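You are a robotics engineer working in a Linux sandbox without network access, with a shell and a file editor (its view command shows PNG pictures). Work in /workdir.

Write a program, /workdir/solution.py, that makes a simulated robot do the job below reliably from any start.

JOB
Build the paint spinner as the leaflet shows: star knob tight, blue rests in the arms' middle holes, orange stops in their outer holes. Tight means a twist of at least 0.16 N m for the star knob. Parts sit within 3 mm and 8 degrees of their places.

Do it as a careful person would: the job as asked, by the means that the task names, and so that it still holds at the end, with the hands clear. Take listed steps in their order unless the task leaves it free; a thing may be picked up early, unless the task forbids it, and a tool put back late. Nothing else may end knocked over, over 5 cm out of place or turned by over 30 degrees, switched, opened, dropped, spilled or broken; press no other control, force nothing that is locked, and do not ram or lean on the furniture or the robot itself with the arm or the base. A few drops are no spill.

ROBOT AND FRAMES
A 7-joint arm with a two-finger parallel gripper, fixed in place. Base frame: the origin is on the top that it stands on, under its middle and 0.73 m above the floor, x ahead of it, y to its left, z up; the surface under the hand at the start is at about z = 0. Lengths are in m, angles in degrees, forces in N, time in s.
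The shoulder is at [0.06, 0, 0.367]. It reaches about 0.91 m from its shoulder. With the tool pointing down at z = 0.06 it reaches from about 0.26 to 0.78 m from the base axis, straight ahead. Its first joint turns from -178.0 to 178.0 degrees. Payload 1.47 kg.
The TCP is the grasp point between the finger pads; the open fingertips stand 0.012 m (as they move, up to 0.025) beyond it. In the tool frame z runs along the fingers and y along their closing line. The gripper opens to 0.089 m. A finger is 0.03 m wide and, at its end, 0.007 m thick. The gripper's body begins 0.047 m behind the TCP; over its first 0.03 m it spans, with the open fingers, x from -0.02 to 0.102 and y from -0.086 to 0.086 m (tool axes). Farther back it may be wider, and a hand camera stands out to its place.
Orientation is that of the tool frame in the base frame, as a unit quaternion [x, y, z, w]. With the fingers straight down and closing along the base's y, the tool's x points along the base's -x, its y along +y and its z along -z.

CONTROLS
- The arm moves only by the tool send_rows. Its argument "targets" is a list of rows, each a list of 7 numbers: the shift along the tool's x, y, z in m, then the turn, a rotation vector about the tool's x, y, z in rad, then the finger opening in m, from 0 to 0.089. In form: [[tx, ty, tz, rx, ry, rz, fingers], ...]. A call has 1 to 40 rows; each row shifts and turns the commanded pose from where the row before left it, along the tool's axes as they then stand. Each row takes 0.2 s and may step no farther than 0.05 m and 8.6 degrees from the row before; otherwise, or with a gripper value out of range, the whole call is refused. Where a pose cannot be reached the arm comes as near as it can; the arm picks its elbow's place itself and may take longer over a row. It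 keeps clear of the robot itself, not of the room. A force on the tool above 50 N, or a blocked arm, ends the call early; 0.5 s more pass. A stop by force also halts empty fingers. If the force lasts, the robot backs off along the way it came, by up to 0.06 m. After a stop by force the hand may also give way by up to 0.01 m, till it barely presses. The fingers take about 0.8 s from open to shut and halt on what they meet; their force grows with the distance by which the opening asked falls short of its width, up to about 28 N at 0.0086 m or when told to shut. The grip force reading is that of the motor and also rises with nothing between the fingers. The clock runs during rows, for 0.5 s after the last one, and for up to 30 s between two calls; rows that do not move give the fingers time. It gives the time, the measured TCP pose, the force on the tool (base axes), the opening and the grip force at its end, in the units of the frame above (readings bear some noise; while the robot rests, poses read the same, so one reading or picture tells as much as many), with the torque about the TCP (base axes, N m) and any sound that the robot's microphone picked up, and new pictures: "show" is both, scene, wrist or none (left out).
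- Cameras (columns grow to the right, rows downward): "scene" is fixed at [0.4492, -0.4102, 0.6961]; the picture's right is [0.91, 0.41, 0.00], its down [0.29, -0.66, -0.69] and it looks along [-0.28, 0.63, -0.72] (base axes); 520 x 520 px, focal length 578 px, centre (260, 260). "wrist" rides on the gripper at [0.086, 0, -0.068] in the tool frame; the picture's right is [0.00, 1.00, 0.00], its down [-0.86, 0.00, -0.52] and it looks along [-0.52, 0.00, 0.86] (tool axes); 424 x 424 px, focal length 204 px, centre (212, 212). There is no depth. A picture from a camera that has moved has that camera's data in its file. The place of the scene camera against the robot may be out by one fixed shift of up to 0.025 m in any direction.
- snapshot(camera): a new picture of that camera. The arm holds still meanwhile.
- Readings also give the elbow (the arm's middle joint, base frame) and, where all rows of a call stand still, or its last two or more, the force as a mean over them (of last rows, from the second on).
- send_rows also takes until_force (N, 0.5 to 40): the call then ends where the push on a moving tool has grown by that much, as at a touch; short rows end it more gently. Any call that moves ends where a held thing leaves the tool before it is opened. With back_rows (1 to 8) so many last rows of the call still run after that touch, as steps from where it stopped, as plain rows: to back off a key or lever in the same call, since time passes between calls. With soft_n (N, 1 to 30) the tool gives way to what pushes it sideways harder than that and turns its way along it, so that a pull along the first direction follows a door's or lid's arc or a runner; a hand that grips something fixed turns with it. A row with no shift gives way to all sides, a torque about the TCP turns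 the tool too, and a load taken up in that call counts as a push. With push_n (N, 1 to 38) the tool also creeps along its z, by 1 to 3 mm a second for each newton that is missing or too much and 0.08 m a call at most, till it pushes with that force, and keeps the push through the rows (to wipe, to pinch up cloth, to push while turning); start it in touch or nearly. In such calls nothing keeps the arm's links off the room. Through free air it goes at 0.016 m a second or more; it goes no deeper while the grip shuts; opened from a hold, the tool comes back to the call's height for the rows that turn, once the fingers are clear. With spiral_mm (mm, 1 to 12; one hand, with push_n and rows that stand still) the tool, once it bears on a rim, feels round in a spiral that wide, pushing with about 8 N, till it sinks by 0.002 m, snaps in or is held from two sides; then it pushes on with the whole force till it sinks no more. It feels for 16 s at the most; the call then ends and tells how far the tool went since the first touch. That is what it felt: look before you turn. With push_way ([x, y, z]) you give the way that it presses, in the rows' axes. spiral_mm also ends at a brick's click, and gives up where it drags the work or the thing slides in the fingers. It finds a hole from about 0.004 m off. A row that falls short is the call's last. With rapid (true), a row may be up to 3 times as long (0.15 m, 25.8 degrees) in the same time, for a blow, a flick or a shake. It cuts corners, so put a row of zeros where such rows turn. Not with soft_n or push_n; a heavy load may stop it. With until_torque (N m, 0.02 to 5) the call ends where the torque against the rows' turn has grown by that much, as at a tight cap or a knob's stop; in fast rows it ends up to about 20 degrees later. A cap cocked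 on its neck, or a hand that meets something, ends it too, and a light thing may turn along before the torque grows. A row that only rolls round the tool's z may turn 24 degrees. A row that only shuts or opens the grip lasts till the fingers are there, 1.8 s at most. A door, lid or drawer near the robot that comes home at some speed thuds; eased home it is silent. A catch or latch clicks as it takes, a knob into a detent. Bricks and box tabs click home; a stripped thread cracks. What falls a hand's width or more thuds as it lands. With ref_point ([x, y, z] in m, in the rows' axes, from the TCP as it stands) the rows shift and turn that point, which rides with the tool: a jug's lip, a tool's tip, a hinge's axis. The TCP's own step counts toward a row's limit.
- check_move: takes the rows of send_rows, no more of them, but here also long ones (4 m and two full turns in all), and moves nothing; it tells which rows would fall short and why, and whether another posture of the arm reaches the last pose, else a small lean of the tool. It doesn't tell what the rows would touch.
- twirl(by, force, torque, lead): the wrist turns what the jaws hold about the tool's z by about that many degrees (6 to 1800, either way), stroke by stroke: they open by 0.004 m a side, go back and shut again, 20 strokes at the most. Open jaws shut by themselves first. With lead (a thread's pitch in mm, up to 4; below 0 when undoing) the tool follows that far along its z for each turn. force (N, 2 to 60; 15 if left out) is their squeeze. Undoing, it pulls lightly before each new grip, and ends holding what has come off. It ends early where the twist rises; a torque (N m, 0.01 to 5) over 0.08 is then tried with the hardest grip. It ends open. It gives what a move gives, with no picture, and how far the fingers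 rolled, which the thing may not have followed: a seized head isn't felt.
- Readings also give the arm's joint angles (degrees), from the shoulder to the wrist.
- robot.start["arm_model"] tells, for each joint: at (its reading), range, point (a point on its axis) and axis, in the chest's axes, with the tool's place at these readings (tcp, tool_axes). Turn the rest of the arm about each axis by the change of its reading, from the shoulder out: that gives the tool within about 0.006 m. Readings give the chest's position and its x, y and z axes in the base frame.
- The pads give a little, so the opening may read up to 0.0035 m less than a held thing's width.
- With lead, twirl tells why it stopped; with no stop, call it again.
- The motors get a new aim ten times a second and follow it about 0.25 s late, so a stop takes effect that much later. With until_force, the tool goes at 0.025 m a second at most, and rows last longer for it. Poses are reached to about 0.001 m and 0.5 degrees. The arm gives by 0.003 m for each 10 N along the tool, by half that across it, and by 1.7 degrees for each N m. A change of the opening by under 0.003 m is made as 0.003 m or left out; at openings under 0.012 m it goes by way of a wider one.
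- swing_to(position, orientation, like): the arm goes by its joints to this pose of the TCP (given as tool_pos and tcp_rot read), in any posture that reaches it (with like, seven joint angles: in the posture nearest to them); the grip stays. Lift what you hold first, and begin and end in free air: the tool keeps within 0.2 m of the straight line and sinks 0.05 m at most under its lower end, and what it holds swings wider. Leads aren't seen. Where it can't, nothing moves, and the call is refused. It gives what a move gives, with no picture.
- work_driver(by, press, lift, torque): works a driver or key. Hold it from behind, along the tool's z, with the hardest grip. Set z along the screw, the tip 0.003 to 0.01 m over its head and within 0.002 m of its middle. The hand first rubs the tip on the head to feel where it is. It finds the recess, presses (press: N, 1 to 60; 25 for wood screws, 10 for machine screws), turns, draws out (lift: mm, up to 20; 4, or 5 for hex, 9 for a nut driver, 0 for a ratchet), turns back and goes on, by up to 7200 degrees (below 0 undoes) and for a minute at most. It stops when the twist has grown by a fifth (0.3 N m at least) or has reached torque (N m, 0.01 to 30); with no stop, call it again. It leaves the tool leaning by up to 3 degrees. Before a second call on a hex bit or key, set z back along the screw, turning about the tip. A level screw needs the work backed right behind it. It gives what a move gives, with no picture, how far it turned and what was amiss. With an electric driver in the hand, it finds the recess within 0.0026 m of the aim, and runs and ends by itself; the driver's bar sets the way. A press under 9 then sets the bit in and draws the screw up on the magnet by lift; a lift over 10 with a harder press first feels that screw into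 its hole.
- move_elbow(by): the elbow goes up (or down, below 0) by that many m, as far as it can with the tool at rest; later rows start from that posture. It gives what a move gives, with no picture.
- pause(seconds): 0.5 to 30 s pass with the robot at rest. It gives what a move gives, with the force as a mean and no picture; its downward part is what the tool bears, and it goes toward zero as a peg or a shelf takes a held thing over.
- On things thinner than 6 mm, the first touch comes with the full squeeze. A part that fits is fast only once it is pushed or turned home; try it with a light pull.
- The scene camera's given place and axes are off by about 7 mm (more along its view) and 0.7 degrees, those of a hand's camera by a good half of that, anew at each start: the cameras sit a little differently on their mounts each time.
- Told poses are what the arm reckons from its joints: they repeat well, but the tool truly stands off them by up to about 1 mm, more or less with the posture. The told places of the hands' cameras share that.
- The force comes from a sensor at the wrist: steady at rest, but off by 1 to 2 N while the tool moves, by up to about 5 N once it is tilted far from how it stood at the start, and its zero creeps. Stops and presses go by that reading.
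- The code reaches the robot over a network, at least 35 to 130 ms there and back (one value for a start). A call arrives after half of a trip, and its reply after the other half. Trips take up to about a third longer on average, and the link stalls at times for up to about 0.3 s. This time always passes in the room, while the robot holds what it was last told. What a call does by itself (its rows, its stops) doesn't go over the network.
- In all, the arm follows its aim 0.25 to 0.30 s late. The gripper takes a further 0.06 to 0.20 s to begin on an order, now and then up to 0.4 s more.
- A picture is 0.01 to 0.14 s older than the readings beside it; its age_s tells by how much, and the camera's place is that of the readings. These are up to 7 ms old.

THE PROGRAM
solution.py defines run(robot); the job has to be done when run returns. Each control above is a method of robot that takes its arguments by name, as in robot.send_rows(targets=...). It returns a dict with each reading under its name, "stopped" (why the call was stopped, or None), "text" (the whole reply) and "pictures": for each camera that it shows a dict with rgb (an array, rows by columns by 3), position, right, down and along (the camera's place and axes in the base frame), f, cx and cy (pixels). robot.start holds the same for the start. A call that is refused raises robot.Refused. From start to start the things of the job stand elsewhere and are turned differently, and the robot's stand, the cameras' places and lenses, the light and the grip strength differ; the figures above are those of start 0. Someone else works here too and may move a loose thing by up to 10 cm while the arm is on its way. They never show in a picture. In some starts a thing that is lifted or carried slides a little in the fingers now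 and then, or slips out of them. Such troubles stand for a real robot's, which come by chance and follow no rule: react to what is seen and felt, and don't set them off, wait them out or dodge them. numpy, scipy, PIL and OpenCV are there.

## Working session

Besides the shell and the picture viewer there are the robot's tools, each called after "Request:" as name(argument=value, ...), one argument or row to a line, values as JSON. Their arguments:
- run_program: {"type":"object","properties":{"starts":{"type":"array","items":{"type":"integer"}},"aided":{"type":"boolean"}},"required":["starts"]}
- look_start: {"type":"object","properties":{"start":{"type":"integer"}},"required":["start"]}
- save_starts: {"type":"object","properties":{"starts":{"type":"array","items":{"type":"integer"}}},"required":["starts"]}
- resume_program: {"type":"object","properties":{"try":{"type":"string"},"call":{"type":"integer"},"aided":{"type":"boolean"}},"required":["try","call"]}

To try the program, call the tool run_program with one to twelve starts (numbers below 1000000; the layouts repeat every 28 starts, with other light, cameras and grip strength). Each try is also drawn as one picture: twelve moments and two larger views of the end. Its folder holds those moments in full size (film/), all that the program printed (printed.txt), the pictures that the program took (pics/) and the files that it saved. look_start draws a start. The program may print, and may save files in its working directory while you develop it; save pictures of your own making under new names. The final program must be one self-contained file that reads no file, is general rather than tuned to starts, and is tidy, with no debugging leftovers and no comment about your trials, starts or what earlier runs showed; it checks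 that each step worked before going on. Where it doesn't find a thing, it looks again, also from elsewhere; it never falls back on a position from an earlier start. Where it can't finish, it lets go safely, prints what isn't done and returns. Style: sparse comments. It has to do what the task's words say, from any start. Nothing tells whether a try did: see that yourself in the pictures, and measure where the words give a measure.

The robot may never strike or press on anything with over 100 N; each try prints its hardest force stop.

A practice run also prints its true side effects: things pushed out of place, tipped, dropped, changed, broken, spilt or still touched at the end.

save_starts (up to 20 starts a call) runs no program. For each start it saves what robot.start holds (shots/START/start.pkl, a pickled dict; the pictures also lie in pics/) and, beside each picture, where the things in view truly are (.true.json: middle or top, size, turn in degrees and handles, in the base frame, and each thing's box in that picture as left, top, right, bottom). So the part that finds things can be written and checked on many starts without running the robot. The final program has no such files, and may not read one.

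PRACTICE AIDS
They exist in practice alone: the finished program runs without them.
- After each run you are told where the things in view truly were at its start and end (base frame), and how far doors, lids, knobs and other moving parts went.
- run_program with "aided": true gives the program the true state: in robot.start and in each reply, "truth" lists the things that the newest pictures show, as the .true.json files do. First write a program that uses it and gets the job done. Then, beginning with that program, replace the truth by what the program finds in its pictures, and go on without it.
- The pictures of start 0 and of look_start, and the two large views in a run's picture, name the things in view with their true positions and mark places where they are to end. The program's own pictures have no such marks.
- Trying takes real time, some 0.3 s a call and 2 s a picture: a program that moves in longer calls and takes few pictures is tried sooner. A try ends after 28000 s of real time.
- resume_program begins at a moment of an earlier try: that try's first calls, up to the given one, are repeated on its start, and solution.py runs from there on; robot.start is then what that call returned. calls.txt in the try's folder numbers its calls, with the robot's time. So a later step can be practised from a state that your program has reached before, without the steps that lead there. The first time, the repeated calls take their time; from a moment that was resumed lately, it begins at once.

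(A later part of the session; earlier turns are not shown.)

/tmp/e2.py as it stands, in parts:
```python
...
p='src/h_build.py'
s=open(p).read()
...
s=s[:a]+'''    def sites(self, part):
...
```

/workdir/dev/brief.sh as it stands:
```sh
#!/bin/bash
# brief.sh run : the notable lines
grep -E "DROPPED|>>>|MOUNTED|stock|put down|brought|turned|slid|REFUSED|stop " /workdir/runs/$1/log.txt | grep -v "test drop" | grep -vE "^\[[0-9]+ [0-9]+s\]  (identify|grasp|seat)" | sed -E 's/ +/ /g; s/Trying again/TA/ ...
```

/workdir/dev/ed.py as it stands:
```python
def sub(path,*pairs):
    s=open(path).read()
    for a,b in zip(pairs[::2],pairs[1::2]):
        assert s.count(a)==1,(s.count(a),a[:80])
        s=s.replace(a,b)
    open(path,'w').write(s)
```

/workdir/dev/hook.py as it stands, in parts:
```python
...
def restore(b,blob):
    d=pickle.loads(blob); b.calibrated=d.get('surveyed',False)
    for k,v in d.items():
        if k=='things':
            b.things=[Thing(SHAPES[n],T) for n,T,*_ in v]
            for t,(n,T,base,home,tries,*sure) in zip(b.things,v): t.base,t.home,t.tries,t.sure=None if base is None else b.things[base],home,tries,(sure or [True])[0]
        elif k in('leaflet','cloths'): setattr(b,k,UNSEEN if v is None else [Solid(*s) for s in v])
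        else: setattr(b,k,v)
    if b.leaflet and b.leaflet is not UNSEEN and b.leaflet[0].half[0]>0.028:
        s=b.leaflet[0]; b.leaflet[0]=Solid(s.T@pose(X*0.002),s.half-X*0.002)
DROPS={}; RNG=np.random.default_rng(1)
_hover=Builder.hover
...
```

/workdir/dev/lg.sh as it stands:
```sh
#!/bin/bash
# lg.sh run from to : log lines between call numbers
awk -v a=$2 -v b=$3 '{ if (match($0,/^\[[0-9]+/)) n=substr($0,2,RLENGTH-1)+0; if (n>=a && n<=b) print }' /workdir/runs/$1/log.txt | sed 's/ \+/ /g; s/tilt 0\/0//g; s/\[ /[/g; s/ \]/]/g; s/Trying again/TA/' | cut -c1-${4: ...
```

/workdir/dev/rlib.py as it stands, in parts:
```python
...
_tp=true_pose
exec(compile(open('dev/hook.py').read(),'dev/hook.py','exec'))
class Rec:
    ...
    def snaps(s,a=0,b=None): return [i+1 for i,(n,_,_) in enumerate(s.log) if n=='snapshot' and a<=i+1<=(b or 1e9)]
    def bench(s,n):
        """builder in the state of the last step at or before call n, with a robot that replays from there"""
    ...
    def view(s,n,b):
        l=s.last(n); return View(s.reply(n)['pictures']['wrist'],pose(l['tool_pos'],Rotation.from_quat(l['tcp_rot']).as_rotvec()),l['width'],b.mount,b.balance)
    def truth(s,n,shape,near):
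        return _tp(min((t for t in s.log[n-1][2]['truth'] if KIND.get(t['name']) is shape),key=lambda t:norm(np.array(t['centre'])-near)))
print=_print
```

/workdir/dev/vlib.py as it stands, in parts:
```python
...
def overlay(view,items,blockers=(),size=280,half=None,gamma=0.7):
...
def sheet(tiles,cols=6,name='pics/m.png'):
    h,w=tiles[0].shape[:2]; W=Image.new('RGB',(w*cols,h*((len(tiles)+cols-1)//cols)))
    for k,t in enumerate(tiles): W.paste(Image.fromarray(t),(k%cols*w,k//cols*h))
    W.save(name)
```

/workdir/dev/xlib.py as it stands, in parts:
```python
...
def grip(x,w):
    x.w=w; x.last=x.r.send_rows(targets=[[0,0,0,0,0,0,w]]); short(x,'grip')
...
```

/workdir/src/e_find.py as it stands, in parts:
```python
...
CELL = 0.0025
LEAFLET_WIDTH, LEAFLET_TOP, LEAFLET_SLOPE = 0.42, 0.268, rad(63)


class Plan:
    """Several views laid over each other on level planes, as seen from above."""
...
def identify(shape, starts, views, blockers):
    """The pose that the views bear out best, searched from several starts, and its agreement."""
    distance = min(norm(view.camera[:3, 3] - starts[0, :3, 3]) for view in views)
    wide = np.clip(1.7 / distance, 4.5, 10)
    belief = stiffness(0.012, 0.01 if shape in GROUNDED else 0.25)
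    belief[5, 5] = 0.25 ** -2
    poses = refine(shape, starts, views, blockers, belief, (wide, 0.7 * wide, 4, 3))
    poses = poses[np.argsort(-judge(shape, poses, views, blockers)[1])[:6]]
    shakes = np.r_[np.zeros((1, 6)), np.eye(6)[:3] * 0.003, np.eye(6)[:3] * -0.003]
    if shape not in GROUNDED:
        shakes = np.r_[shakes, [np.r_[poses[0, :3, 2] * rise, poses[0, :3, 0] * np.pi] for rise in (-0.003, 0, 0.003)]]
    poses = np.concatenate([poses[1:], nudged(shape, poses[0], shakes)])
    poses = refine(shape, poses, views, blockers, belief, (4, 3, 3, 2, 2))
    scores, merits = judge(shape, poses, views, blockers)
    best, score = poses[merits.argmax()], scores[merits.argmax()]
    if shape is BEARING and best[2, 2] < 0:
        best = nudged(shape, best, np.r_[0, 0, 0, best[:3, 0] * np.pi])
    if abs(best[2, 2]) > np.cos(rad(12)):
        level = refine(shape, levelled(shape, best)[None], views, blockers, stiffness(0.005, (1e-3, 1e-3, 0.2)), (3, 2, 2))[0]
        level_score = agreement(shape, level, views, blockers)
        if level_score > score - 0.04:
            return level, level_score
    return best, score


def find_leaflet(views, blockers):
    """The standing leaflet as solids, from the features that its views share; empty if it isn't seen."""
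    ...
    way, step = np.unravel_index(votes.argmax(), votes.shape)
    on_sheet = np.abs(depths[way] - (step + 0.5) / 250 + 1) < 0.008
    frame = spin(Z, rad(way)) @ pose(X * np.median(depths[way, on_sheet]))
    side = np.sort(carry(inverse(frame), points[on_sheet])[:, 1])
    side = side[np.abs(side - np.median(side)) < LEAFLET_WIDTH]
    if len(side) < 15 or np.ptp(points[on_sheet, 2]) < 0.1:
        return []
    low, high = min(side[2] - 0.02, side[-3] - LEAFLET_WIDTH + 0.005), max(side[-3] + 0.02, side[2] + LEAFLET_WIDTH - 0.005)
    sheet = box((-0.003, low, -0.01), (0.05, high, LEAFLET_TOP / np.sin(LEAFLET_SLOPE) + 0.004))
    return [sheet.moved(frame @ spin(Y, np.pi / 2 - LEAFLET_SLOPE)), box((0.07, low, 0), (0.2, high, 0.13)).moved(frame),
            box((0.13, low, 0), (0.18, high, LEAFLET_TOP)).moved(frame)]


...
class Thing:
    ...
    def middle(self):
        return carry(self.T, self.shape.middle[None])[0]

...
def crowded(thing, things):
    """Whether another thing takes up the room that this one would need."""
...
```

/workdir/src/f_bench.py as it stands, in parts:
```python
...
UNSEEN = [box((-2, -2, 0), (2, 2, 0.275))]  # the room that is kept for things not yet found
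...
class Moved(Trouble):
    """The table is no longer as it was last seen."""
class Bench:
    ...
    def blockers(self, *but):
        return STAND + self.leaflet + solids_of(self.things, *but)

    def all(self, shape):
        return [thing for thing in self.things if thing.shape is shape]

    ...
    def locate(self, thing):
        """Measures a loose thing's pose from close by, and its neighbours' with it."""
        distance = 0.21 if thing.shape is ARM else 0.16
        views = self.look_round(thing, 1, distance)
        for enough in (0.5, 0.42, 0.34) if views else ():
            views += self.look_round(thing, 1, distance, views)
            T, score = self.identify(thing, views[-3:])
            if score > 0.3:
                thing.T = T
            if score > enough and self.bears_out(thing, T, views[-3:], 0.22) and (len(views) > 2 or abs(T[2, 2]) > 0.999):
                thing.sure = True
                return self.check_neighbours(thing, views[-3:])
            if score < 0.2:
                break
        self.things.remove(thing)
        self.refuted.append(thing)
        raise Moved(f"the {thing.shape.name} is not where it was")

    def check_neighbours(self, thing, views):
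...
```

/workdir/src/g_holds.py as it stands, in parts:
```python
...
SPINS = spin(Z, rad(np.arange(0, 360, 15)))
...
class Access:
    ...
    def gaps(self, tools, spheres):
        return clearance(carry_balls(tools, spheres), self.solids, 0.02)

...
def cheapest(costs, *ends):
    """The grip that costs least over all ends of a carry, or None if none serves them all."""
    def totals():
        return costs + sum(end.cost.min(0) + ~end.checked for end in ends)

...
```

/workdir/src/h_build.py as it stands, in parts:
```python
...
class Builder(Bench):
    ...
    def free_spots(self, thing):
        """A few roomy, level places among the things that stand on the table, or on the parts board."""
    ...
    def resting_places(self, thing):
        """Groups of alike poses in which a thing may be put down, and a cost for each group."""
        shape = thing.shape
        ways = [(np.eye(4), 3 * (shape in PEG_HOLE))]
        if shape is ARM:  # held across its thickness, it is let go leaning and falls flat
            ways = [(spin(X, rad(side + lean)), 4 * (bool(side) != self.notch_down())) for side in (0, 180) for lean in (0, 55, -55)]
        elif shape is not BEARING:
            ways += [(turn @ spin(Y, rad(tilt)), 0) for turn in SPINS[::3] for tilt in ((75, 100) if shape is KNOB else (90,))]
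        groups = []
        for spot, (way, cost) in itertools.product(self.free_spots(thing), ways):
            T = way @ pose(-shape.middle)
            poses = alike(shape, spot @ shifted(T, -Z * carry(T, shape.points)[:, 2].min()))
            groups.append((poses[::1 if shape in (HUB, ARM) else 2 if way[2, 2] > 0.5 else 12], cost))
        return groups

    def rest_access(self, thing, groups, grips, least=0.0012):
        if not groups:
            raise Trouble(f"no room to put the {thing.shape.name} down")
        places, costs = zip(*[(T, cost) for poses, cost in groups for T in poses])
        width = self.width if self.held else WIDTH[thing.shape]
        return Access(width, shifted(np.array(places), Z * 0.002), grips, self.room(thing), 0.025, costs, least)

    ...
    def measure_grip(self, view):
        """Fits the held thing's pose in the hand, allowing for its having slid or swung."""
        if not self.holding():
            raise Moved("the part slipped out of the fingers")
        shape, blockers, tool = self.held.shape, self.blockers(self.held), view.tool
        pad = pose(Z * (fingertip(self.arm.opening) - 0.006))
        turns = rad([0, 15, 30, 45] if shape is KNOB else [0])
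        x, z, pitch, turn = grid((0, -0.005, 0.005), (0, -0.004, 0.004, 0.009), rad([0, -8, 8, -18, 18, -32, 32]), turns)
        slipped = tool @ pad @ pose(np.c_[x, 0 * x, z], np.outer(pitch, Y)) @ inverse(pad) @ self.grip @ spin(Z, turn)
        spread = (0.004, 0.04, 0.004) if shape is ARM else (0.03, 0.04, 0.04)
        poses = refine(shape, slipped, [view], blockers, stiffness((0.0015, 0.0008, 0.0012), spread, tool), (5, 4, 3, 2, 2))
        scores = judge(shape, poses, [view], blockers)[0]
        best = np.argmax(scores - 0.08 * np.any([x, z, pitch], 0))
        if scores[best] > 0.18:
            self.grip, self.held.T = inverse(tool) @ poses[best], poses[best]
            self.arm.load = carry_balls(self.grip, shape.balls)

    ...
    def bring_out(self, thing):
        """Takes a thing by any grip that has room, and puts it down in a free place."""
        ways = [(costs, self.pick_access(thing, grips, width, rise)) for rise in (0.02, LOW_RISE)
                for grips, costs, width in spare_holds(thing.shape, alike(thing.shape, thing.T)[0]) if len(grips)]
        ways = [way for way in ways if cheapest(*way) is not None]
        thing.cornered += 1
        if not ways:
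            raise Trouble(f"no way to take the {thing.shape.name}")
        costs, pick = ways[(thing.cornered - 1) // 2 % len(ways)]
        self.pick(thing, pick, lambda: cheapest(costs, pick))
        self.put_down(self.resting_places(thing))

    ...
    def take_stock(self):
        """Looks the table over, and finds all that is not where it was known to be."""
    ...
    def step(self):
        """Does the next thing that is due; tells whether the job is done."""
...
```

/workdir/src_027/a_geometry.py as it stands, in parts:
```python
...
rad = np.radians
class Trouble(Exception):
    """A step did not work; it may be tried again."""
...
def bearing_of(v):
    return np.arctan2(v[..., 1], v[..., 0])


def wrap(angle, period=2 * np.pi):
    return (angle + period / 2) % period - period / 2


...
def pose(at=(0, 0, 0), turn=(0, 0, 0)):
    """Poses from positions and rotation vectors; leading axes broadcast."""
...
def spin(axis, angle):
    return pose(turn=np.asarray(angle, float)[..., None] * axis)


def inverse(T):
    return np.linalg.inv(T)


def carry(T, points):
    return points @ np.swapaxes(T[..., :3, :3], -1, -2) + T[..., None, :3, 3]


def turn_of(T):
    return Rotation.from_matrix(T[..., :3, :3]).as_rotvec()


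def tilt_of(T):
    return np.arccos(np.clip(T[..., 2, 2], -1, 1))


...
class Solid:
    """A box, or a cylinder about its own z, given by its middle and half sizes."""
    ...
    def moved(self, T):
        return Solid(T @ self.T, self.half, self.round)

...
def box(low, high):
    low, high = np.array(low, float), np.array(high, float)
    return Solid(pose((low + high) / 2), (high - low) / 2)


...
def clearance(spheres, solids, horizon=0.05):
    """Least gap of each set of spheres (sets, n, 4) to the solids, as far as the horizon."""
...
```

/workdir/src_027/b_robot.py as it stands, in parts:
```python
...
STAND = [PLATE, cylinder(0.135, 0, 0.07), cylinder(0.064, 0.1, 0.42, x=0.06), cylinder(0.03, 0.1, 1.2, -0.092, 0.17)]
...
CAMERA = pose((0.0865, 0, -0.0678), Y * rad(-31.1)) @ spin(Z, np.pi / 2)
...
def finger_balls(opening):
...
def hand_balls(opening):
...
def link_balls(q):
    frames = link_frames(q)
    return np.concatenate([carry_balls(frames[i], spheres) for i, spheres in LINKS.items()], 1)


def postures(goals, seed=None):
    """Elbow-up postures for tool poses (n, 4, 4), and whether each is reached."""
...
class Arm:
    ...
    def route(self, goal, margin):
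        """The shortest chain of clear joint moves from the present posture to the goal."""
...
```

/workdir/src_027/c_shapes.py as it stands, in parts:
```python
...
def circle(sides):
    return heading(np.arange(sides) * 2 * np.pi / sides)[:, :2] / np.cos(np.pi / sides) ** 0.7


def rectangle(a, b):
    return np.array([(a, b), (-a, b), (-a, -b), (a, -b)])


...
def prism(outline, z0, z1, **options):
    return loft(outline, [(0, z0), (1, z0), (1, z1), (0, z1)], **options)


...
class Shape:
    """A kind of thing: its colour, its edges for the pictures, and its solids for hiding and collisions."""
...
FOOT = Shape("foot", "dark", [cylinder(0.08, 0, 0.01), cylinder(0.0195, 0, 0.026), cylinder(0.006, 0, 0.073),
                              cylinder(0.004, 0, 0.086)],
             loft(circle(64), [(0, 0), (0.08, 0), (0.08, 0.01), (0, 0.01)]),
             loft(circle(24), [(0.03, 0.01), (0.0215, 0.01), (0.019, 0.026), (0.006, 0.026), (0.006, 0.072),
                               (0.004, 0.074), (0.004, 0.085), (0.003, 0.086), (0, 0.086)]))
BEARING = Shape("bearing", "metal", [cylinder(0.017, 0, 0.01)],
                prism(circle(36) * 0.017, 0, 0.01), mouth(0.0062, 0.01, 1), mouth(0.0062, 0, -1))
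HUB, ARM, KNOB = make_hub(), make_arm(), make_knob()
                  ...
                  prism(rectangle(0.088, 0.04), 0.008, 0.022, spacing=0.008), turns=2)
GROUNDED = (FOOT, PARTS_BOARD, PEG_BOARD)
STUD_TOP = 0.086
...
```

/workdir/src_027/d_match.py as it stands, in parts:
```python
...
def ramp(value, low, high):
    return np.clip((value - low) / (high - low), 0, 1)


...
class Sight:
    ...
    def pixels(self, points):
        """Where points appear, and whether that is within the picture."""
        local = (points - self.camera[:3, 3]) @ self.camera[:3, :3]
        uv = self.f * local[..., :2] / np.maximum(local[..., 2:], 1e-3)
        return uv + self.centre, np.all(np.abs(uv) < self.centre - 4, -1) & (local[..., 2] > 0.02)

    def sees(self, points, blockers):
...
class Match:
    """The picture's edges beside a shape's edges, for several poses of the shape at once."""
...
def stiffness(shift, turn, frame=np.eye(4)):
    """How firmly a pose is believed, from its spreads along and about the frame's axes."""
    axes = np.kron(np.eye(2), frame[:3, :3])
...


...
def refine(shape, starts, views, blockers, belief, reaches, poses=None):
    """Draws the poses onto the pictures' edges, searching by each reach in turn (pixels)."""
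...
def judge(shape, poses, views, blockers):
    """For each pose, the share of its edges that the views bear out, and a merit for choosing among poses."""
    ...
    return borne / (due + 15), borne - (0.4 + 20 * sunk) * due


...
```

```bash
cd /workdir && export OMP_NUM_THREADS=1 OPENBLAS_NUM_THREADS=1; cat > dev/t41.py <<'E'
exec(open('dev/rlib.py').read())
import builtins
r=Rec('032_start29'); b=r.bench(548); b.arm.order=b.arm.opening
QUIET=True
_pd=Builder.put_down
def pd(self,groups):
    thing=self.held
    print('groups',len(groups),[(np.round(p[0][:3,3]*1000),c) for p,c in groups][:8])
    access=self.rest_access(thing,groups,self.grip[None],-0.001)
    print('finite before',np.isfinite(access.cost).sum())
    g=cheapest(0,access); print('grip',g,'finite',np.isfinite(access.cost).sum())
    if g is not None:
        for i in np.argsort(access.cost[:,0])[:8]:
            print(i,access.cost[i,0],access.tools[i,0][:3,3],np.degrees(access.q[i,0]), self.arm.gaps(access.q[i]),self.arm.route(access.q[i,0],0.012) is not None)
    print('here',self.arm.T[:3,3],np.degrees(self.arm.q),self.arm.gaps(self.arm.q[None]))
    print('spots',[s[:3,3] for s in self.free_spots(thing)])
    raise KeyboardInterrupt
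Builder.put_down=pd
try: b.step()
except KeyboardInterrupt: pass
for t in b.things: print(t.shape.name,t.middle*1000)
E
python3 dev/t41.py
```

```text
groups 5 [(array([104., 421.,  30.]), np.float64(18.334322537992072)), (array([ 85., 411.,  30.]), np.float64(19.19670167473475)), (array([ 20., 383.,  30.]), np.float64(16.724627087596275)), (array([ -1., 389.,  30.]), np.float64(18.964161223159778)), (array([456., 149.,  22.]), np.float64(21.15509485854292))]
finite before 5
grip None finite 0
here [0.2 0.4 0.1] [ 79.2  28.1   0.2 122.2 -16.6  57.7 -16.8] [0.]
spots [array([0.1, 0.4, 0. ]), array([0. , 0.4, 0. ]), array([0.4, 0.2, 0. ])]
foot [246.9 220.4  43.9]
parts board [ 42.9 373.1   3.5]
peg board [370.9  23.1  10.5]
arm [246.5 220.5  65.2]
blue rest [382.9 125.8  17.5]
blue rest [304.2 -11.6  27.7]
blue rest [369.7  57.8  27.3]
blue rest [336.2  23.5  27.3]
orange stop [439.6  57.2  33.7]
orange stop [406.3  22.7  33.1]
orange stop [339.6 -46.1  34.7]
orange stop [373.2 -11.8  34.4]
bearing [247.4 220.8  31.3]
hub [247.3 220.7  52. ]
arm [246.8 220.8  65.3]
star knob [176.5 360.8  70.7]
```

```bash
cd /workdir && export OMP_NUM_THREADS=1 OPENBLAS_NUM_THREADS=1; cat > dev/t41.py <<'E'
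exec(open('dev/rlib.py').read())
np.set_printoptions(precision=1)
r=Rec('032_start29'); b=r.bench(548); b.arm.order=b.arm.opening
QUIET=True
def pd(self,groups):
    thing=self.held
    access=self.rest_access(thing,groups,self.grip[None],-0.001)
    w=access.width
    for i in np.flatnonzero(np.isfinite(access.cost[:,0])):
        T=access.tools[i]
        q,ok=postures(T)
        print(T[0,:3,3]*1000,np.degrees(np.arcsin(T[0,2,0])),access.gaps(T,finger_balls(w+0.007))*1000,access.gaps(T,hand_balls(w+0.014))*1000,ok,clearance(link_balls(q)[:,3:],access.solids)*1000)
    raise KeyboardInterrupt
Builder.put_down=pd
try: b.step()
except KeyboardInterrupt: pass
E
python3 dev/t41.py
```

```text
[110.3 425.7  35.7] 40.89390159898363 [-6.8] [11.4] [ True] [-0.6]
[ 76.8 411.1  35.7] 40.893901598983625 [-6.7] [11.7] [ True] [43.5]
[ 28.  381.9  35.7] 40.893901598983625 [-6.7] [11.5] [ True] [49.]
[ -6.  395.3  35.7] 40.893901598983625 [-6.6] [-8.9] [ True] [-0.8]
[460.9 142.6  27.7] 40.893901598983625 [-7.5] [-5.5] [ True] [7.6]
```

```bash
cd /workdir && export OMP_NUM_THREADS=1 OPENBLAS_NUM_THREADS=1; python3 - <<'E'
exec(open('dev/ed.py').read())
sub('src/h_build.py',
"""            self.grip, self.held.T = inverse(tool) @ poses[best], poses[best]
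""","""            self.grip, self.held.T = inverse(tool) @ poses[best] @ spin(Z, -turn[best]), poses[best]
""",
"""for tilt in ((75, 100) if shape is KNOB else (90,))]
""","""for tilt in ((75, 100) if shape is KNOB else (90,))]
        if thing is self.held and shape is not ARM:  # failing all else, with the tool straight down
            ways += [(turn @ spin(X, np.pi) @ pose(turn=turn_of(self.grip)), 15) for turn in SPINS[::3]]
""")
E
python3 dev/t41.py; dev/brief.sh 032_start37;  dev/lg.sh 032_start37 50 130 | head -30
```

```text
[109.3 426.5  36. ] 50.23871532983187 [2.] [20.] [ True] [50.]
[ 77.  409.9  36. ] 50.23871532983187 [2.] [20.] [ True] [44.4]
[ 27.8 383.2  36. ] 50.23871532983187 [2.1] [20.] [ True] [50.]
[ -6.8 394.3  36. ] 50.23871532983187 [2.2] [19.4] [ True] [32.5]
[461.6 143.6  28. ] 50.23871532983187 [1.6] [6.7] [ True] [42.6]
32 stock {};53 slid [32.5 32.5 0. ] 0;75 DROPPED bearing [259. 215. 178.3];101 stock {};TA: no way to take the bearing;126 slid [ 11.8 -20.4 0. ] -30;28x TA: no way to take the bearing;Not mounted: 1 bearing, 1 hub, 2 arm, 1 knob, 4 rest, 4 stop.;END calls 304 pictures 127;
[53 115s] slid [32.5 32.5 0.] 0 err [32.4 31.9 0.7]  true [226. 184. 43.]
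[57 120s] spinner 2 True err [0.3 -0.3 0.8] 
[62 126s] identify bearing 2 0.58 err [-0.4 -0.2 0.4]  true [136. 351. 13.]
[66 131s] confirm err [-0.5 -0.5 0.5]  true [136. 351. 13.]
[71 137s] grasp bearing tool az 74 lean -0 side 0 grip [-0.3 0. 26.9] pitch -0.0 w 0.0335
[75 144s] DROPPED bearing [259. 215. 178.3]
>>> TA: test drop
[92 159s] spinner 7 True err [0.3 -0.3 1.4] 
[97 170s] spinner 2 True err [0.3 -0.2 0.5] 
[101 176s] spinner 4 True err [0.6 -0.3 1.1] 
[101 176s] inspected 0 0
[101 176s] stock {} leaflet 3 cloths 7
[105 183s] identify bearing 2 0.67 err [-152.9 55.1 7.3] tilt 31/3 true [238. 256. 20.]
[108 188s] identify bearing 3 0.65 err [-153.5 54.7 6.6] tilt 33/3 true [238. 256. 20.]
>>> TA: no way to take the bearing
[112 201s] spinner 2 True err [0.5 -0.4 0.9] 
[116 204s] confirm err [0.2 -0.5 0.5]  true [258. 216. 43.]
[121 213s] grasp foot tool az 30 lean -0 side 0 grip [-0.1 -0. 72.6] pitch 0.0 w 0.0116
[126 223s] slid [11.8 -20.4 0.] -30 err [11.2 -20.2 0.5]  true [258. 216. 43.]
[130 228s] spinner 2 True err [-0. 0.1 0.4] 
```

```bash
cd /workdir && export OMP_NUM_THREADS=1 OPENBLAS_NUM_THREADS=1; cat > dev/t42.py <<'E'
exec(open('dev/rlib.py').read())
np.set_printoptions(precision=1)
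r=Rec('032_start37'); print(sorted(r.states)[:8]); b=r.bench(80); b.arm.order=b.arm.opening
QUIET=True
_id=identify
def identify(shape,starts,views,blockers):
    out=_id(shape,starts,views,blockers); print(shape.name,'start',carry(starts[-4],shape.middle[None])[0]*1000,'->',carry(out[0],shape.middle[None])[0]*1000,round(np.degrees(tilt_of(out[0]))),round(out[1],2),judge(shape,out[0][None],views,blockers)[1], sum(Match(shape,out[0][None],v,blockers,2).totals(1) for v in views).T); return out
_sp=spots
def spots(shape,plan,count):
    out=_sp(shape,plan,count); print([(np.round(T[:3,3]*1000),round(float(x),2)) for T,x in out]); return out
b.take_stock()
for t in b.things: print(t.shape.name,t.middle*1000,t.sure)
th=b.all(BEARING)[0]
b.locate(th)
print(crowded(th,[t for t in b.things if t is not th]))
vs=[r.view(n,b) for n in r.snaps(76,110)]
tT=r.truth(r.snaps(76,110)[-1],BEARING,np.array([.238,.256,.02]))
sheet([overlay(v,[(BEARING,tT)],b.blockers(th),half=40) for v in vs if v.sees(tT[None,:3,3]+Z*0.01,[])[0]]+[overlay(v,[(BEARING,th.T)],b.blockers(th)) for v in vs[-3:]],cols=5)
E
python3 dev/t42.py
```

```text
[0, 78, 108, 136, 142, 151, 157, 164]
[(array([257., 215.,  43.]), 0.81), (array([ 65., 135.,  43.]), 0.28), (array([ 62., -95.,  43.]), 0.22), (array([562., -85.,  43.]), 0.21)]
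foot start [257.5 221.7  43. ] -> [258.4 215.6  44.6] 0 0.68 [444.4] [[1074.3 1575. ]]
[(array([185., 398.,  13.]), 0.64), (array([ 27., 515.,  13.]), 0.52), (array([ 90., 313.,  13.]), 0.4), (array([238., 255.,  13.]), 0.38)]
bearing start [ 27.5 515.   13. ] -> [ 25.9 517.7   6.7] 14 0.28 [-27.7] [[ 81.5 272.8]]
bearing start [ 90.  312.5  13. ] -> [ 88.6 315.   16.9] 55 0.62 [16.8] [[30.2 33.6]]
bearing start [237.5 255.   13. ] -> [238.3 256.   21.7] 0 0.59 [65.4] [[185.9 301.1]]
foot [258.6 215.7  44.1] True
parts board [ 60.  348.1   3.5] True
peg board [359.4  21.8  11.6] True
arm [ 51.2 356.3  15.7] True
arm [  4.5 435.9  14.1] True
hub [ 92.9 303.4  33.6] True
blue rest [278.7 -59.   18.1] True
blue rest [360.8  56.3  28.5] True
blue rest [324.7  24.9  28.7] True
blue rest [396.3  88.3  27.2] True
orange stop [321.2 -44.2  36.5] True
orange stop [439.8  78.4  31.9] True
orange stop [393.2  19.   35.3] True
orange stop [357.3 -12.7  36. ] True
star knob [184.4 398.3  20.9] True
bearing [ 88.6 315.   16.9] True
bearing start [ 88.6 315.   16.9] -> [ 89.1 310.6  18.6] 64 0.13 [-4.9] [[ 5.2 25.2]]
bearing start [ 96.6 315.   16.9] -> [ 98.2 314.2  16.2] 60 0.34 [-0.6] [[ 39.5 100.2]]
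bearing start [ 88.6 323.   16.9] -> [ 87.9 314.1  16. ] 87 0.18 [-18.5] [[20.1 96.6]]
bearing start [ 88.6 315.   24.9] -> [ 85.1 311.1  27.3] 31 0.67 [31.9] [[64.8 82.3]]
bearing start [ 85.1 311.1  27.3] -> [ 84.5 310.7  26.6] 33 0.65 [41.1] [[ 90.4 123.1]]
True
```

View /workdir/pics/m.png

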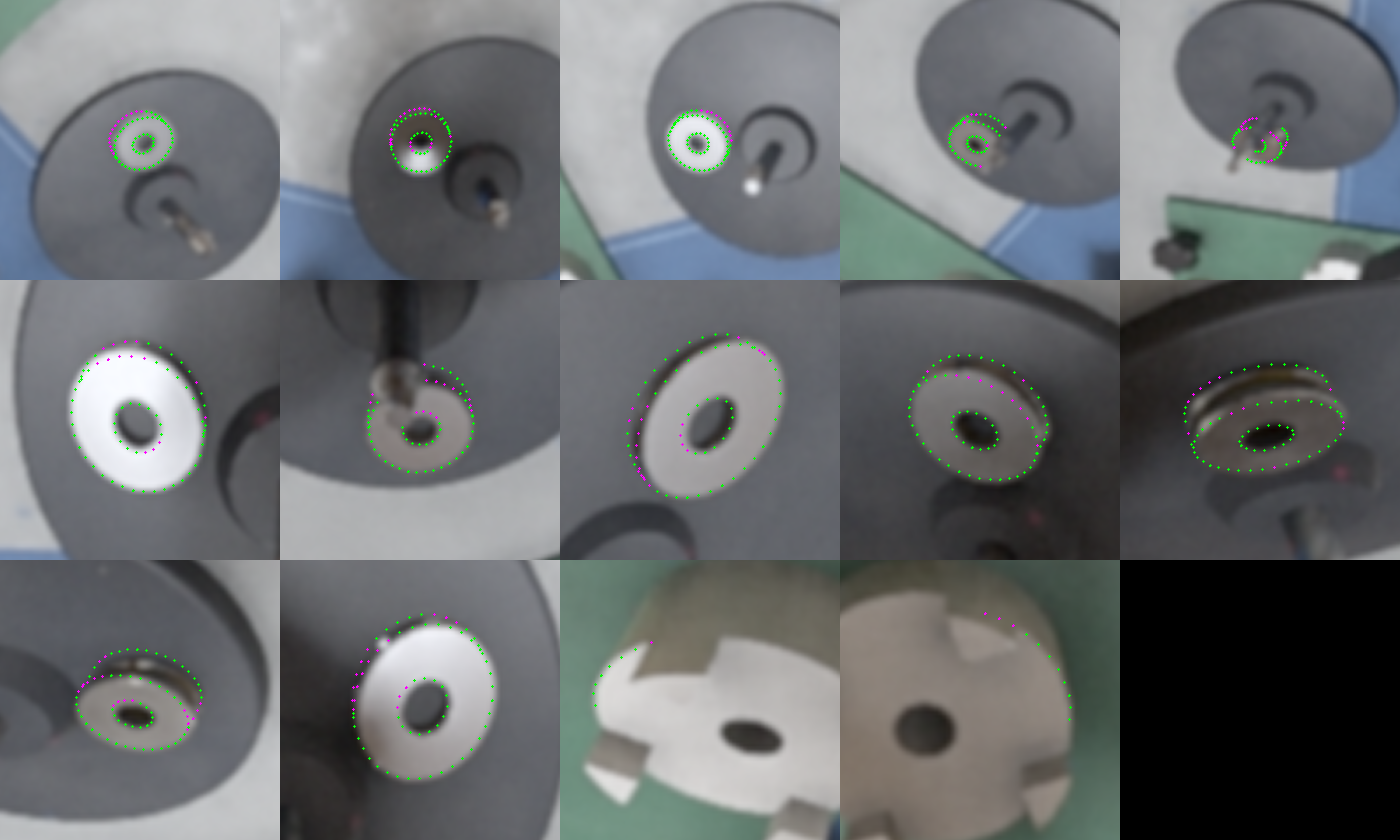

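```bash
cd /workdir && export OMP_NUM_THREADS=1 OPENBLAS_NUM_THREADS=1; python3 - <<'E'
exec(open('dev/ed.py').read())
sub('src/e_find.py',
"""        if level_score > score - 0.04:
            return level, level_score
    return best, score
""","""        if level_score > score - 0.04:
            best, score = level, level_score
    open_to_view, whole = (np.array([Match(shape, best[None], view, solids, 2).weight.sum() for view in views])
                           for solids in (blockers, STAND))
    return best, score * ramp(max(open_to_view / (whole + 5)), 0.15, 0.45)  # a sliver proves nothing
""")
sub('src/f_bench.py',
"""        self.things.remove(thing)
        self.refuted.append(thing)
        raise Moved(f"the {thing.shape.name} is not where it was")
""","""        self.refute(thing)
        raise Moved(f"the {thing.shape.name} is not where it was")

    def refute(self, thing):
        self.things.remove(thing)
        self.refuted.append(thing)
""")
sub('src/h_build.py',
"""        if not ways:
            raise Trouble(f"no way to take the {thing.shape.name}")
""","""        if not ways:
            if thing.cornered > 3:
                self.refute(thing)
            raise Trouble(f"no way to take the {thing.shape.name}")
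""")
E
python3 dev/t42.py 2>&1 | tail -22; ls dev
```

```text
blue rest [396.3  88.3  27.2] True
orange stop [321.2 -44.2  36.5] True
orange stop [439.8  78.4  31.9] True
orange stop [393.2  19.   35.3] True
orange stop [357.3 -12.7  36. ] True
star knob [184.4 398.3  20.9] True
bearing [238.3 256.   21.7] True
Traceback (most recent call last):
  File "/workdir/dev/t42.py", line 14, in <module>
    b.locate(th)
    ~~~~~~~~^^^^
  File "src/f_bench.py", line 168, in locate
    views = self.look_round(thing, 1, distance)
  File "src/f_bench.py", line 88, in look_round
    views += filter(None, [self.look_at(thing, [*earlier, *views], distance)])
                           ~~~~~~~~~~~~^^^^^^^^^^^^^^^^^^^^^^^^^^^^^^^^^^^^^
  File "src/f_bench.py", line 81, in look_at
    if np.isfinite(cost[i]) and self.arm.travel(q[i]):
                                ~~~~~~~~~~~~~~~^^^^^^
  File "src/b_robot.py", line 210, in travel
    raise Trouble(f"the arm stopped on its way: {self.reply['stopped']}")
Trouble: the arm stopped on its way: None
brief.sh
cal1.py
collect.py
crop.py
e1.py
e2.py
e3.py
e4.py
ed.py
hook.py
lg.sh
mk.sh
mont.py
mounts.pkl
mounts_c.pkl
p1.py
p2.py
p3.py
p4.py
rlib.py
room0.pkl
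room11.pkl
room13.pkl
room14.pkl
room16.pkl
room17.pkl
room19.pkl
room2.pkl
room20.pkl
room22.pkl
room23.pkl
room27.pkl
room3.pkl
room9.pkl
scatter.py
shapefit.py
sheet.py
stock0.pkl
stock11.pkl
stock13.pkl
stock14.pkl
stock16.pkl
stock17.pkl
stock19.pkl
stock2.pkl
stock20.pkl
stock22.pkl
stock23.pkl
stock27.pkl
stock3.pkl
stock9.pkl
t1.py
t10.py
t11.py
t12.py
t13.py
t14.py
t2.py
t20.py
t21.py
t22.py
t23.py
t24.py
t25.py
t26.py
t27.py
t28.py
t29.py
t3.py
t30.py
t31.py
t32.py
t33.py
t34.py
t35.py
t36.py
t37.py
t38.py
t39.py
t4.py
t40.py
t41.py
t42.py
t5.py
t6.py
t7.py
t8.py
t9.py
tweak_knob.py
vlib.py
xlib.py
```

```bash
cd /workdir && export OMP_NUM_THREADS=1 OPENBLAS_NUM_THREADS=1; cat > dev/t43.py <<'E'
exec(open('dev/rlib.py').read())
r=Rec('032_start41'); b=r.bench(40)
tiles=[]
for n in r.snaps(0,20):
    v=r.view(n,b); t=[t for t in r.log[n-1][2]['truth'] if 'leaflet' in t['name']]
    if t:
        print(n,t[0]); im=np.ascontiguousarray(np.clip(v.fine,0,255).astype('u1'))
        s=b.leaflet[0]
        for y in (-1,1):
            P=carry(s.T,np.array([[-s.half[0]+0.003,y*s.half[1],z] for z in np.linspace(-s.half[2],s.half[2],20)]))
            for p,ok in zip(*v.pixels(P)):
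                if ok: cv2.circle(im,(int(p[0]),int(p[1])),2,(255,0,255),-1)
        tiles.append(im)
sheet(tiles[:6],3)
print(b.leaflet[0].half)
E
python3 dev/t43.py
```

```text
Traceback (most recent call last):
  File "/workdir/dev/t43.py", line 5, in <module>
    v=r.view(n,b); t=[t for t in r.log[n-1][2]['truth'] if 'leaflet' in t['name']]
  File "<string>", line 28, in view
  File "src/d_match.py", line 73, in __init__
    rgb = np.float32(picture["rgb"] * balance)
                     ~~~~~~~~~~~~~~~^~~~~~~~~
TypeError: unsupported operand type(s) for *: 'int' and 'NoneType'
```

View /workdir/pics/m.png

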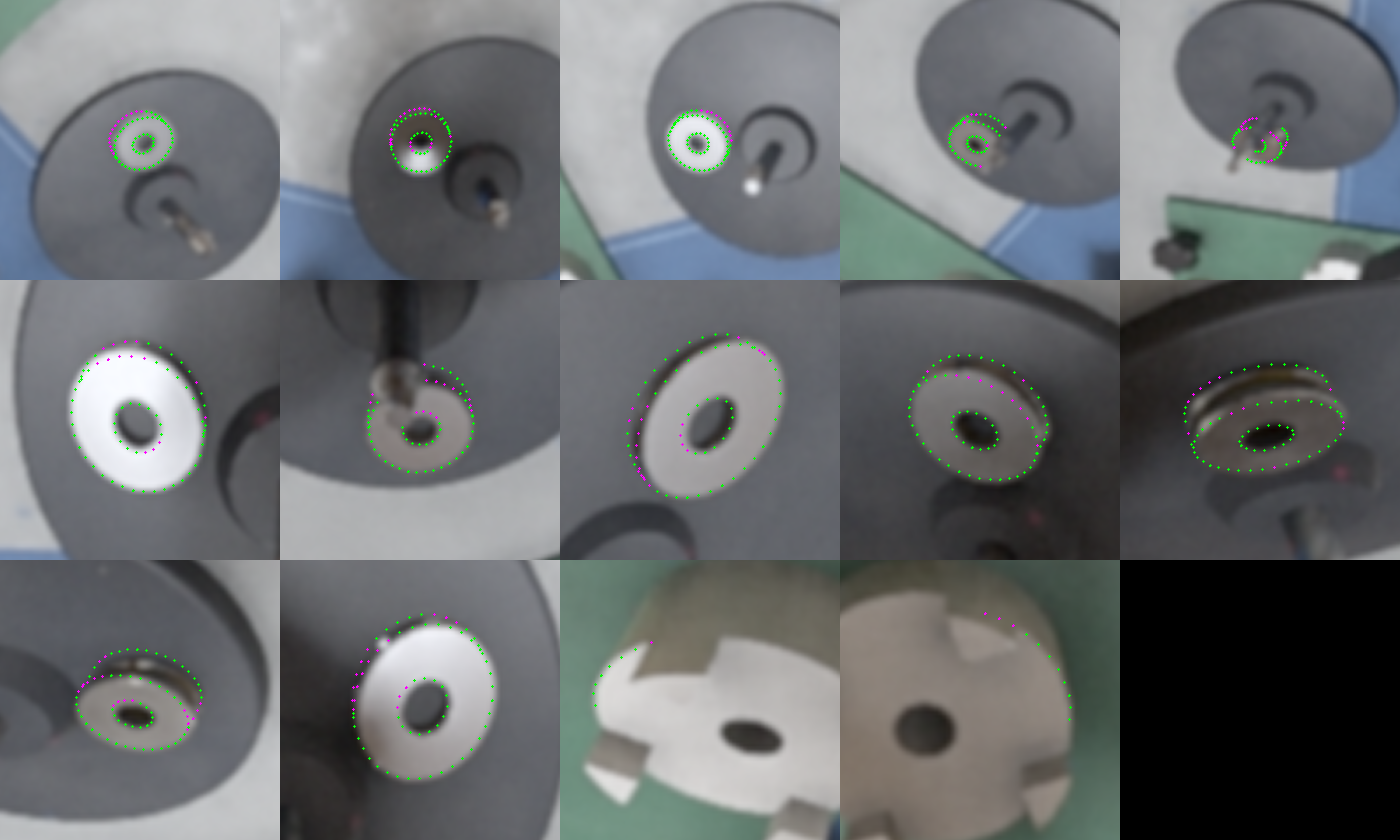

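```bash
cd /workdir && export OMP_NUM_THREADS=1 OPENBLAS_NUM_THREADS=1; sed -i 's/b=r.bench(40)/b=r.bench(200)/' dev/t43.py; python3 dev/t43.py | cut -c1-300
```

```text
9 {'name': 'spinner leaflet', 'centre': [0.704, 0.145, 0.133], 'size': [0.42, 0.193, 0.265], 'yaw': -49.0, 'tilt': 0, 'foot_top_z': [0.0, 0.265]}
11 {'name': 'spinner leaflet', 'centre': [0.704, 0.145, 0.133], 'size': [0.42, 0.193, 0.265], 'yaw': -49.0, 'tilt': 0, 'foot_top_z': [0.0, 0.265]}
[0.  0.3 0.2]
```

View /workdir/pics/m.png

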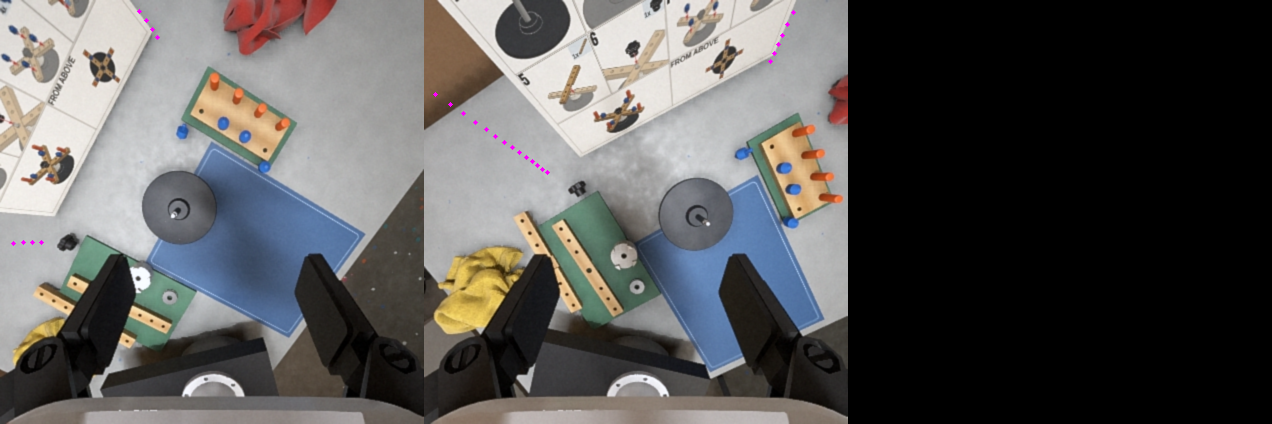

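```bash
cd /workdir && export OMP_NUM_THREADS=1 OPENBLAS_NUM_THREADS=1; cat > dev/t44.py <<'E'
exec(open('dev/rlib.py').read())
np.set_printoptions(precision=1)
SHEET=Shape("leaflet","metal",[box((-0.15,-0.21,0),(0.15,0.21,0.002))],prism(rectangle(0.149,0.21),0,0.002,spacing=0.008))
names=sorted(os.path.basename(os.path.dirname(f)) for f in glob.glob('runs/0[23]*/rec.pkl'))
seen={}
for nm in names:
    if int(nm[:3])>=22: seen.setdefault(int(nm.split('start')[1]),nm)
for s,nm in sorted(seen.items()):
    r=Rec(nm)
    ks=[k for k in sorted(r.states) if k>0]
    if not ks or 0 not in r.states: continue
    b=r.bench(ks[0]); ns=r.snaps(0,19)[:8]
    views=[r.view(n,b) for n in ns]
    t=[t for n in r.snaps(0,40) for t in (r.log[n-1][2].get('truth') or []) if 'leaflet' in t['name']]
    L=find_leaflet(views,STAND)
    if not t or not L: print(nm,'none'); continue
    s0=L[0]; half=s0.half[1]
    face=s0.T@pose((-s0.half[0]+0.003,0,-s0.half[2]+0.01+0.149))@spin(Y,-np.pi/2)
    true_y=carry(inverse(face),np.array([t[0]['centre']]))[0,1]
    ys=np.arange(-(half-0.21)-0.004,half-0.21+0.005,0.004)
    t0=time.time()
    P=refine(SHEET,face@pose(np.outer(ys,Y)),views,STAND,stiffness(0.002,0.015),(4,3,2))
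    sc,me=judge(SHEET,P,views,STAND); i=sc.argmax(); y=carry(inverse(face),P[:,:3,3])[:,1]
    other=sc[np.abs(y-y[i])>0.008]
    print(nm,f'half {half*1000:.0f} true {true_y*1000:.0f} err {(y[i]-true_y)*1000:.1f} score {sc[i]:.2f} next {other.max(initial=0):.2f} dz {carry(inverse(face),P[:,:3,3])[i]*1000} {time.time()-t0:.1f}s')
E
python3 dev/t44.py
```

```text
023_start3 half 251 true -37 err -0.9 score 0.79 next 0.51 dz [  4.6 -38.2  -4.3] 0.2s
023_start4 half 229 true -10 err 0.8 score 0.72 next 0.39 dz [ 3.5 -9.5 -3.3] 0.1s
023_start7 half 253 true 1 err -0.4 score 0.74 next 0.42 dz [ 1.9  0.9 -5.6] 0.2s
023_start9 half 230 true -6 err -0.3 score 0.76 next 0.38 dz [ 1.7 -6.4 -3.7] 0.1s
023_start16 half 304 true -51 err -0.3 score 0.85 next 0.67 dz [  2.8 -51.6  -1.3] 0.2s
023_start19 half 230 true -15 err -0.1 score 0.79 next 0.41 dz [  2.7 -15.5  -3.1] 0.1s
023_start20 half 249 true -34 err -0.4 score 0.84 next 0.50 dz [  4.2 -34.4  -4.3] 0.1s
023_start22 half 240 true 26 err 0.8 score 0.65 next 0.36 dz [-0.2 26.9 -3.9] 0.2s
027_start28 half 232 true 18 err 0.0 score 0.75 next 0.41 dz [ 0.9 17.6 -1.8] 0.1s
032_start29 half 218 true 4 err -0.5 score 0.64 next 0.45 dz [ 0.4  3.5 -2.7] 0.1s
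027_start30 half 253 true 37 err -1.2 score 0.62 next 0.31 dz [ 1.8 36.1 -3.4] 0.2s
026_start33 half 232 true -14 err -0.7 score 0.79 next 0.45 dz [  2.3 -15.   -3.7] 0.1s
026_start34 half 249 true 22 err -0.3 score 0.77 next 0.42 dz [ 2.7 21.5 -4.1] 0.2s
026_start36 half 249 true 8 err -0.1 score 0.74 next 0.41 dz [ 2.2  7.5 -3.5] 0.2s
032_start37 half 271 true -7 err -1.2 score 0.68 next 0.36 dz [ 2.1 -8.3 -3.9] 0.3s
026_start38 half 252 true 37 err 1.5 score 0.77 next 0.39 dz [ 3.6 38.5 -5.3] 0.2s
026_start39 half 260 true -5 err -0.2 score 0.69 next 0.33 dz [ 1.7 -5.  -2.3] 0.2s
026_start40 half 231 true 7 err -0.8 score 0.81 next 0.43 dz [ 1.8  6.4 -2.8] 0.1s
032_start41 half 251 true -37 err -0.8 score 0.84 next 0.47 dz [  2.7 -37.7  -4.7] 0.2s
032_start42 half 258 true 13 err -1.1 score 0.71 next 0.39 dz [ 3.1 11.9 -5.2] 0.3s
026_start43 half 231 true -12 err 0.0 score 0.76 next 0.45 dz [  3.4 -11.5  -3.4] 0.1s
032_start44 half 305 true -66 err -0.8 score 0.55 next 0.47 dz [  2.6 -66.4  -2.1] 0.3s
026_start45 half 257 true 6 err 0.3 score 0.71 next 0.38 dz [ 1.8  6.7 -2. ] 0.2s
026_start46 half 228 true -11 err 1.1 score 0.71 next 0.41 dz [ 2.6 -9.7 -3.9] 0.1s
026_start49 half 262 true 21 err 1.0 score 0.59 next 0.39 dz [ 1.7 22.1 -1.1] 0.3s
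032_start51 half 221 true -3 err -0.1 score 0.77 next 0.41 dz [ 3.1 -2.7 -3.8] 0.1s
027_start52 half 218 true 3 err -0.2 score 0.81 next 0.42 dz [ 1.   2.5 -1.9] 0.1s
027_start53 half 234 true 20 err 0.3 score 0.80 next 0.44 dz [ 3.1 19.9 -3.8] 0.2s
027_start54 half 230 true -15 err 0.4 score 0.67 next 0.41 dz [  0.1 -15.   -3.3] 0.1s
027_start55 half 280 true 34 err 0.3 score 0.74 next 0.37 dz [ 4.  33.9 -4.9] 0.3s
```

```bash
cd /workdir && export OMP_NUM_THREADS=1 OPENBLAS_NUM_THREADS=1; python3 - <<'E'
exec(open('dev/ed.py').read())
sub('src/e_find.py',
"""LEAFLET_WIDTH, LEAFLET_TOP, LEAFLET_SLOPE = 0.42, 0.268, rad(63)
""","",
"""    sheet = box((-0.003, low, -0.01), (0.05, high, LEAFLET_TOP / np.sin(LEAFLET_SLOPE) + 0.004))
    return [sheet.moved(frame @ spin(Y, np.pi / 2 - LEAFLET_SLOPE)), box((0.07, low, 0), (0.2, high, 0.13)).moved(frame),
            box((0.13, low, 0), (0.18, high, LEAFLET_TOP)).moved(frame)]
""","""    starts = frame @ pose(np.outer(np.arange(low - 0.004, high - LEAFLET_WIDTH + 0.005, 0.004) + LEAFLET_WIDTH / 2, Y))
    poses = refine(LEAFLET, starts, views, blockers, stiffness((0.002, 0.002, 0.0005), (0.002, 0.002, 0.02)), (4, 3, 2))
    scores = judge(LEAFLET, poses, views, blockers)[0]
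    if scores.max() > 0.5:
        frame, (low, high) = poses[scores.argmax()], np.array([-1, 1]) * (LEAFLET_WIDTH / 2 + 0.004)
    solids = [box((-0.01, low, -0.05), (0.305, high, 0.004)).moved(LEANING), box((0.07, low, 0), (0.2, high, 0.13)),
              box((0.13, low, 0), (0.18, high, LEAFLET_TOP))]
    return [solid.moved(frame) for solid in solids]
""")
sub('src/c_shapes.py',
"""GROUNDED = (FOOT""","""LEAFLET_WIDTH, LEAFLET_TOP, LEAFLET_SLOPE = 0.42, 0.268, rad(63)
LEANING = spin(Y, -LEAFLET_SLOPE)
LEAFLET = Shape("leaflet", "metal", [], prism(rectangle(0.149, LEAFLET_WIDTH / 2), -0.002, 0, T=LEANING @ pose(X * 0.15), spacing=0.008))
GROUNDED = (FOOT""")
sub('dev/hook.py',"""    if b.leaflet and b.leaflet is not UNSEEN and b.leaflet[0].half[0]>0.028:
        s=b.leaflet[0]; b.leaflet[0]=Solid(s.T@pose(X*0.002),s.half-X*0.002)
""","")
E
cat > dev/t44.py <<'E'
exec(open('dev/rlib.py').read())
np.set_printoptions(precision=1)
names=sorted(os.path.basename(os.path.dirname(f)) for f in glob.glob('runs/0[23]*/rec.pkl'))
seen={}
for nm in names:
    if int(nm[:3])>=22: seen.setdefault(int(nm.split('start')[1]),nm)
out=[]
for s,nm in sorted(seen.items()):
    r=Rec(nm)
    ks=[k for k in sorted(r.states) if k>0]
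    if not ks or 0 not in r.states: continue
    b=r.bench(ks[0]); ns=r.snaps(0,19)[:8]
    t=[t for n in r.snaps(0,40) for t in (r.log[n-1][2].get('truth') or []) if 'leaflet' in t['name']]
    row=f'{s}:'
    for mount in (b.mount,CAMERA):
        b.mount=mount
        L=find_leaflet([r.view(n,b) for n in ns],STAND)
        F=L[1].T@pose((-0.135,0,-0.065)); c=carry(inverse(F),np.array([t[0]['centre']]))[0]
        row+=f" {L[0].half[1]*1000:.0f} {(c[0]-0.0965)*1000:.1f} {c[1]*1000:.1f} {wrap(np.degrees(bearing_of(F[:3,1]))-t[0]['yaw'],180):.1f} |"
    out.append(row)
print('\n'.join('  '.join(out[i:i+2]) for i in range(0,len(out),2)))
E
python3 dev/t44.py
```

```text
3: 214 -1.9 0.1 0.0 | 214 -5.6 3.1 0.3 |  4: 214 -1.8 -0.9 -0.4 | 229 -4.8 -5.8 -1.0 |
7: 214 -0.6 1.7 0.1 | 214 1.7 -1.9 0.6 |  9: 214 -1.0 1.7 0.2 | 236 0.0 -9.3 -1.0 |
16: 214 -1.1 -0.1 -0.6 | 214 -5.5 -2.0 0.3 |  19: 214 -0.7 -0.7 -0.0 | 228 -10.1 -14.2 -1.0 |
20: 214 -1.5 -0.7 -0.1 | 246 -10.3 -34.8 -1.0 |  22: 240 -2.8 26.1 1.0 | 240 5.8 23.0 1.0 |
28: 214 -2.0 0.5 -0.2 | 235 -9.3 20.1 0.0 |  29: 214 -2.1 -0.0 -0.2 | 219 -3.4 4.9 0.0 |
30: 253 -0.8 37.3 0.0 | 273 8.6 18.2 -1.0 |  33: 214 -0.4 -0.3 0.1 | 229 -7.8 -10.9 0.0 |
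34: 214 -0.5 1.8 -0.0 | 249 -2.9 19.7 0.0 |  36: 214 -1.9 -1.0 -0.2 | 247 0.9 8.1 -1.0 |
37: 271 -3.1 -7.1 -1.0 | 271 4.0 -4.3 0.0 |  38: 214 -0.6 0.4 0.2 | 241 -12.8 32.7 0.0 |
39: 260 -5.4 -4.8 -1.0 | 259 -5.0 -5.5 -1.0 |  40: 214 -1.2 1.2 -0.5 | 233 -5.9 14.6 -1.0 |
41: 214 -1.7 1.2 0.2 | 214 -0.4 2.9 0.3 |  42: 214 0.1 0.3 0.4 | 263 -2.0 22.4 0.0 |
43: 214 0.9 -1.0 0.1 | 231 -1.6 -16.3 0.0 |  44: 214 -1.9 0.1 -1.2 | 214 -5.4 0.8 -0.7 |
45: 257 -6.2 6.4 1.0 | 253 -6.1 2.6 1.0 |  46: 214 -1.6 -2.1 -0.3 | 254 4.5 13.8 0.0 |
49: 262 -1.5 21.1 0.0 | 231 -0.9 -13.6 -1.0 |  51: 214 -1.4 0.0 -0.1 | 219 -10.3 -6.2 0.0 |
52: 214 -2.2 1.1 0.2 | 219 -13.0 1.2 0.0 |  53: 214 -2.0 0.9 0.2 | 214 -8.0 3.6 0.0 |
54: 230 -4.7 -15.4 0.0 | 230 2.9 -15.6 0.0 |  55: 214 -0.8 1.1 0.3 | 214 4.1 1.9 -0.1 |
```

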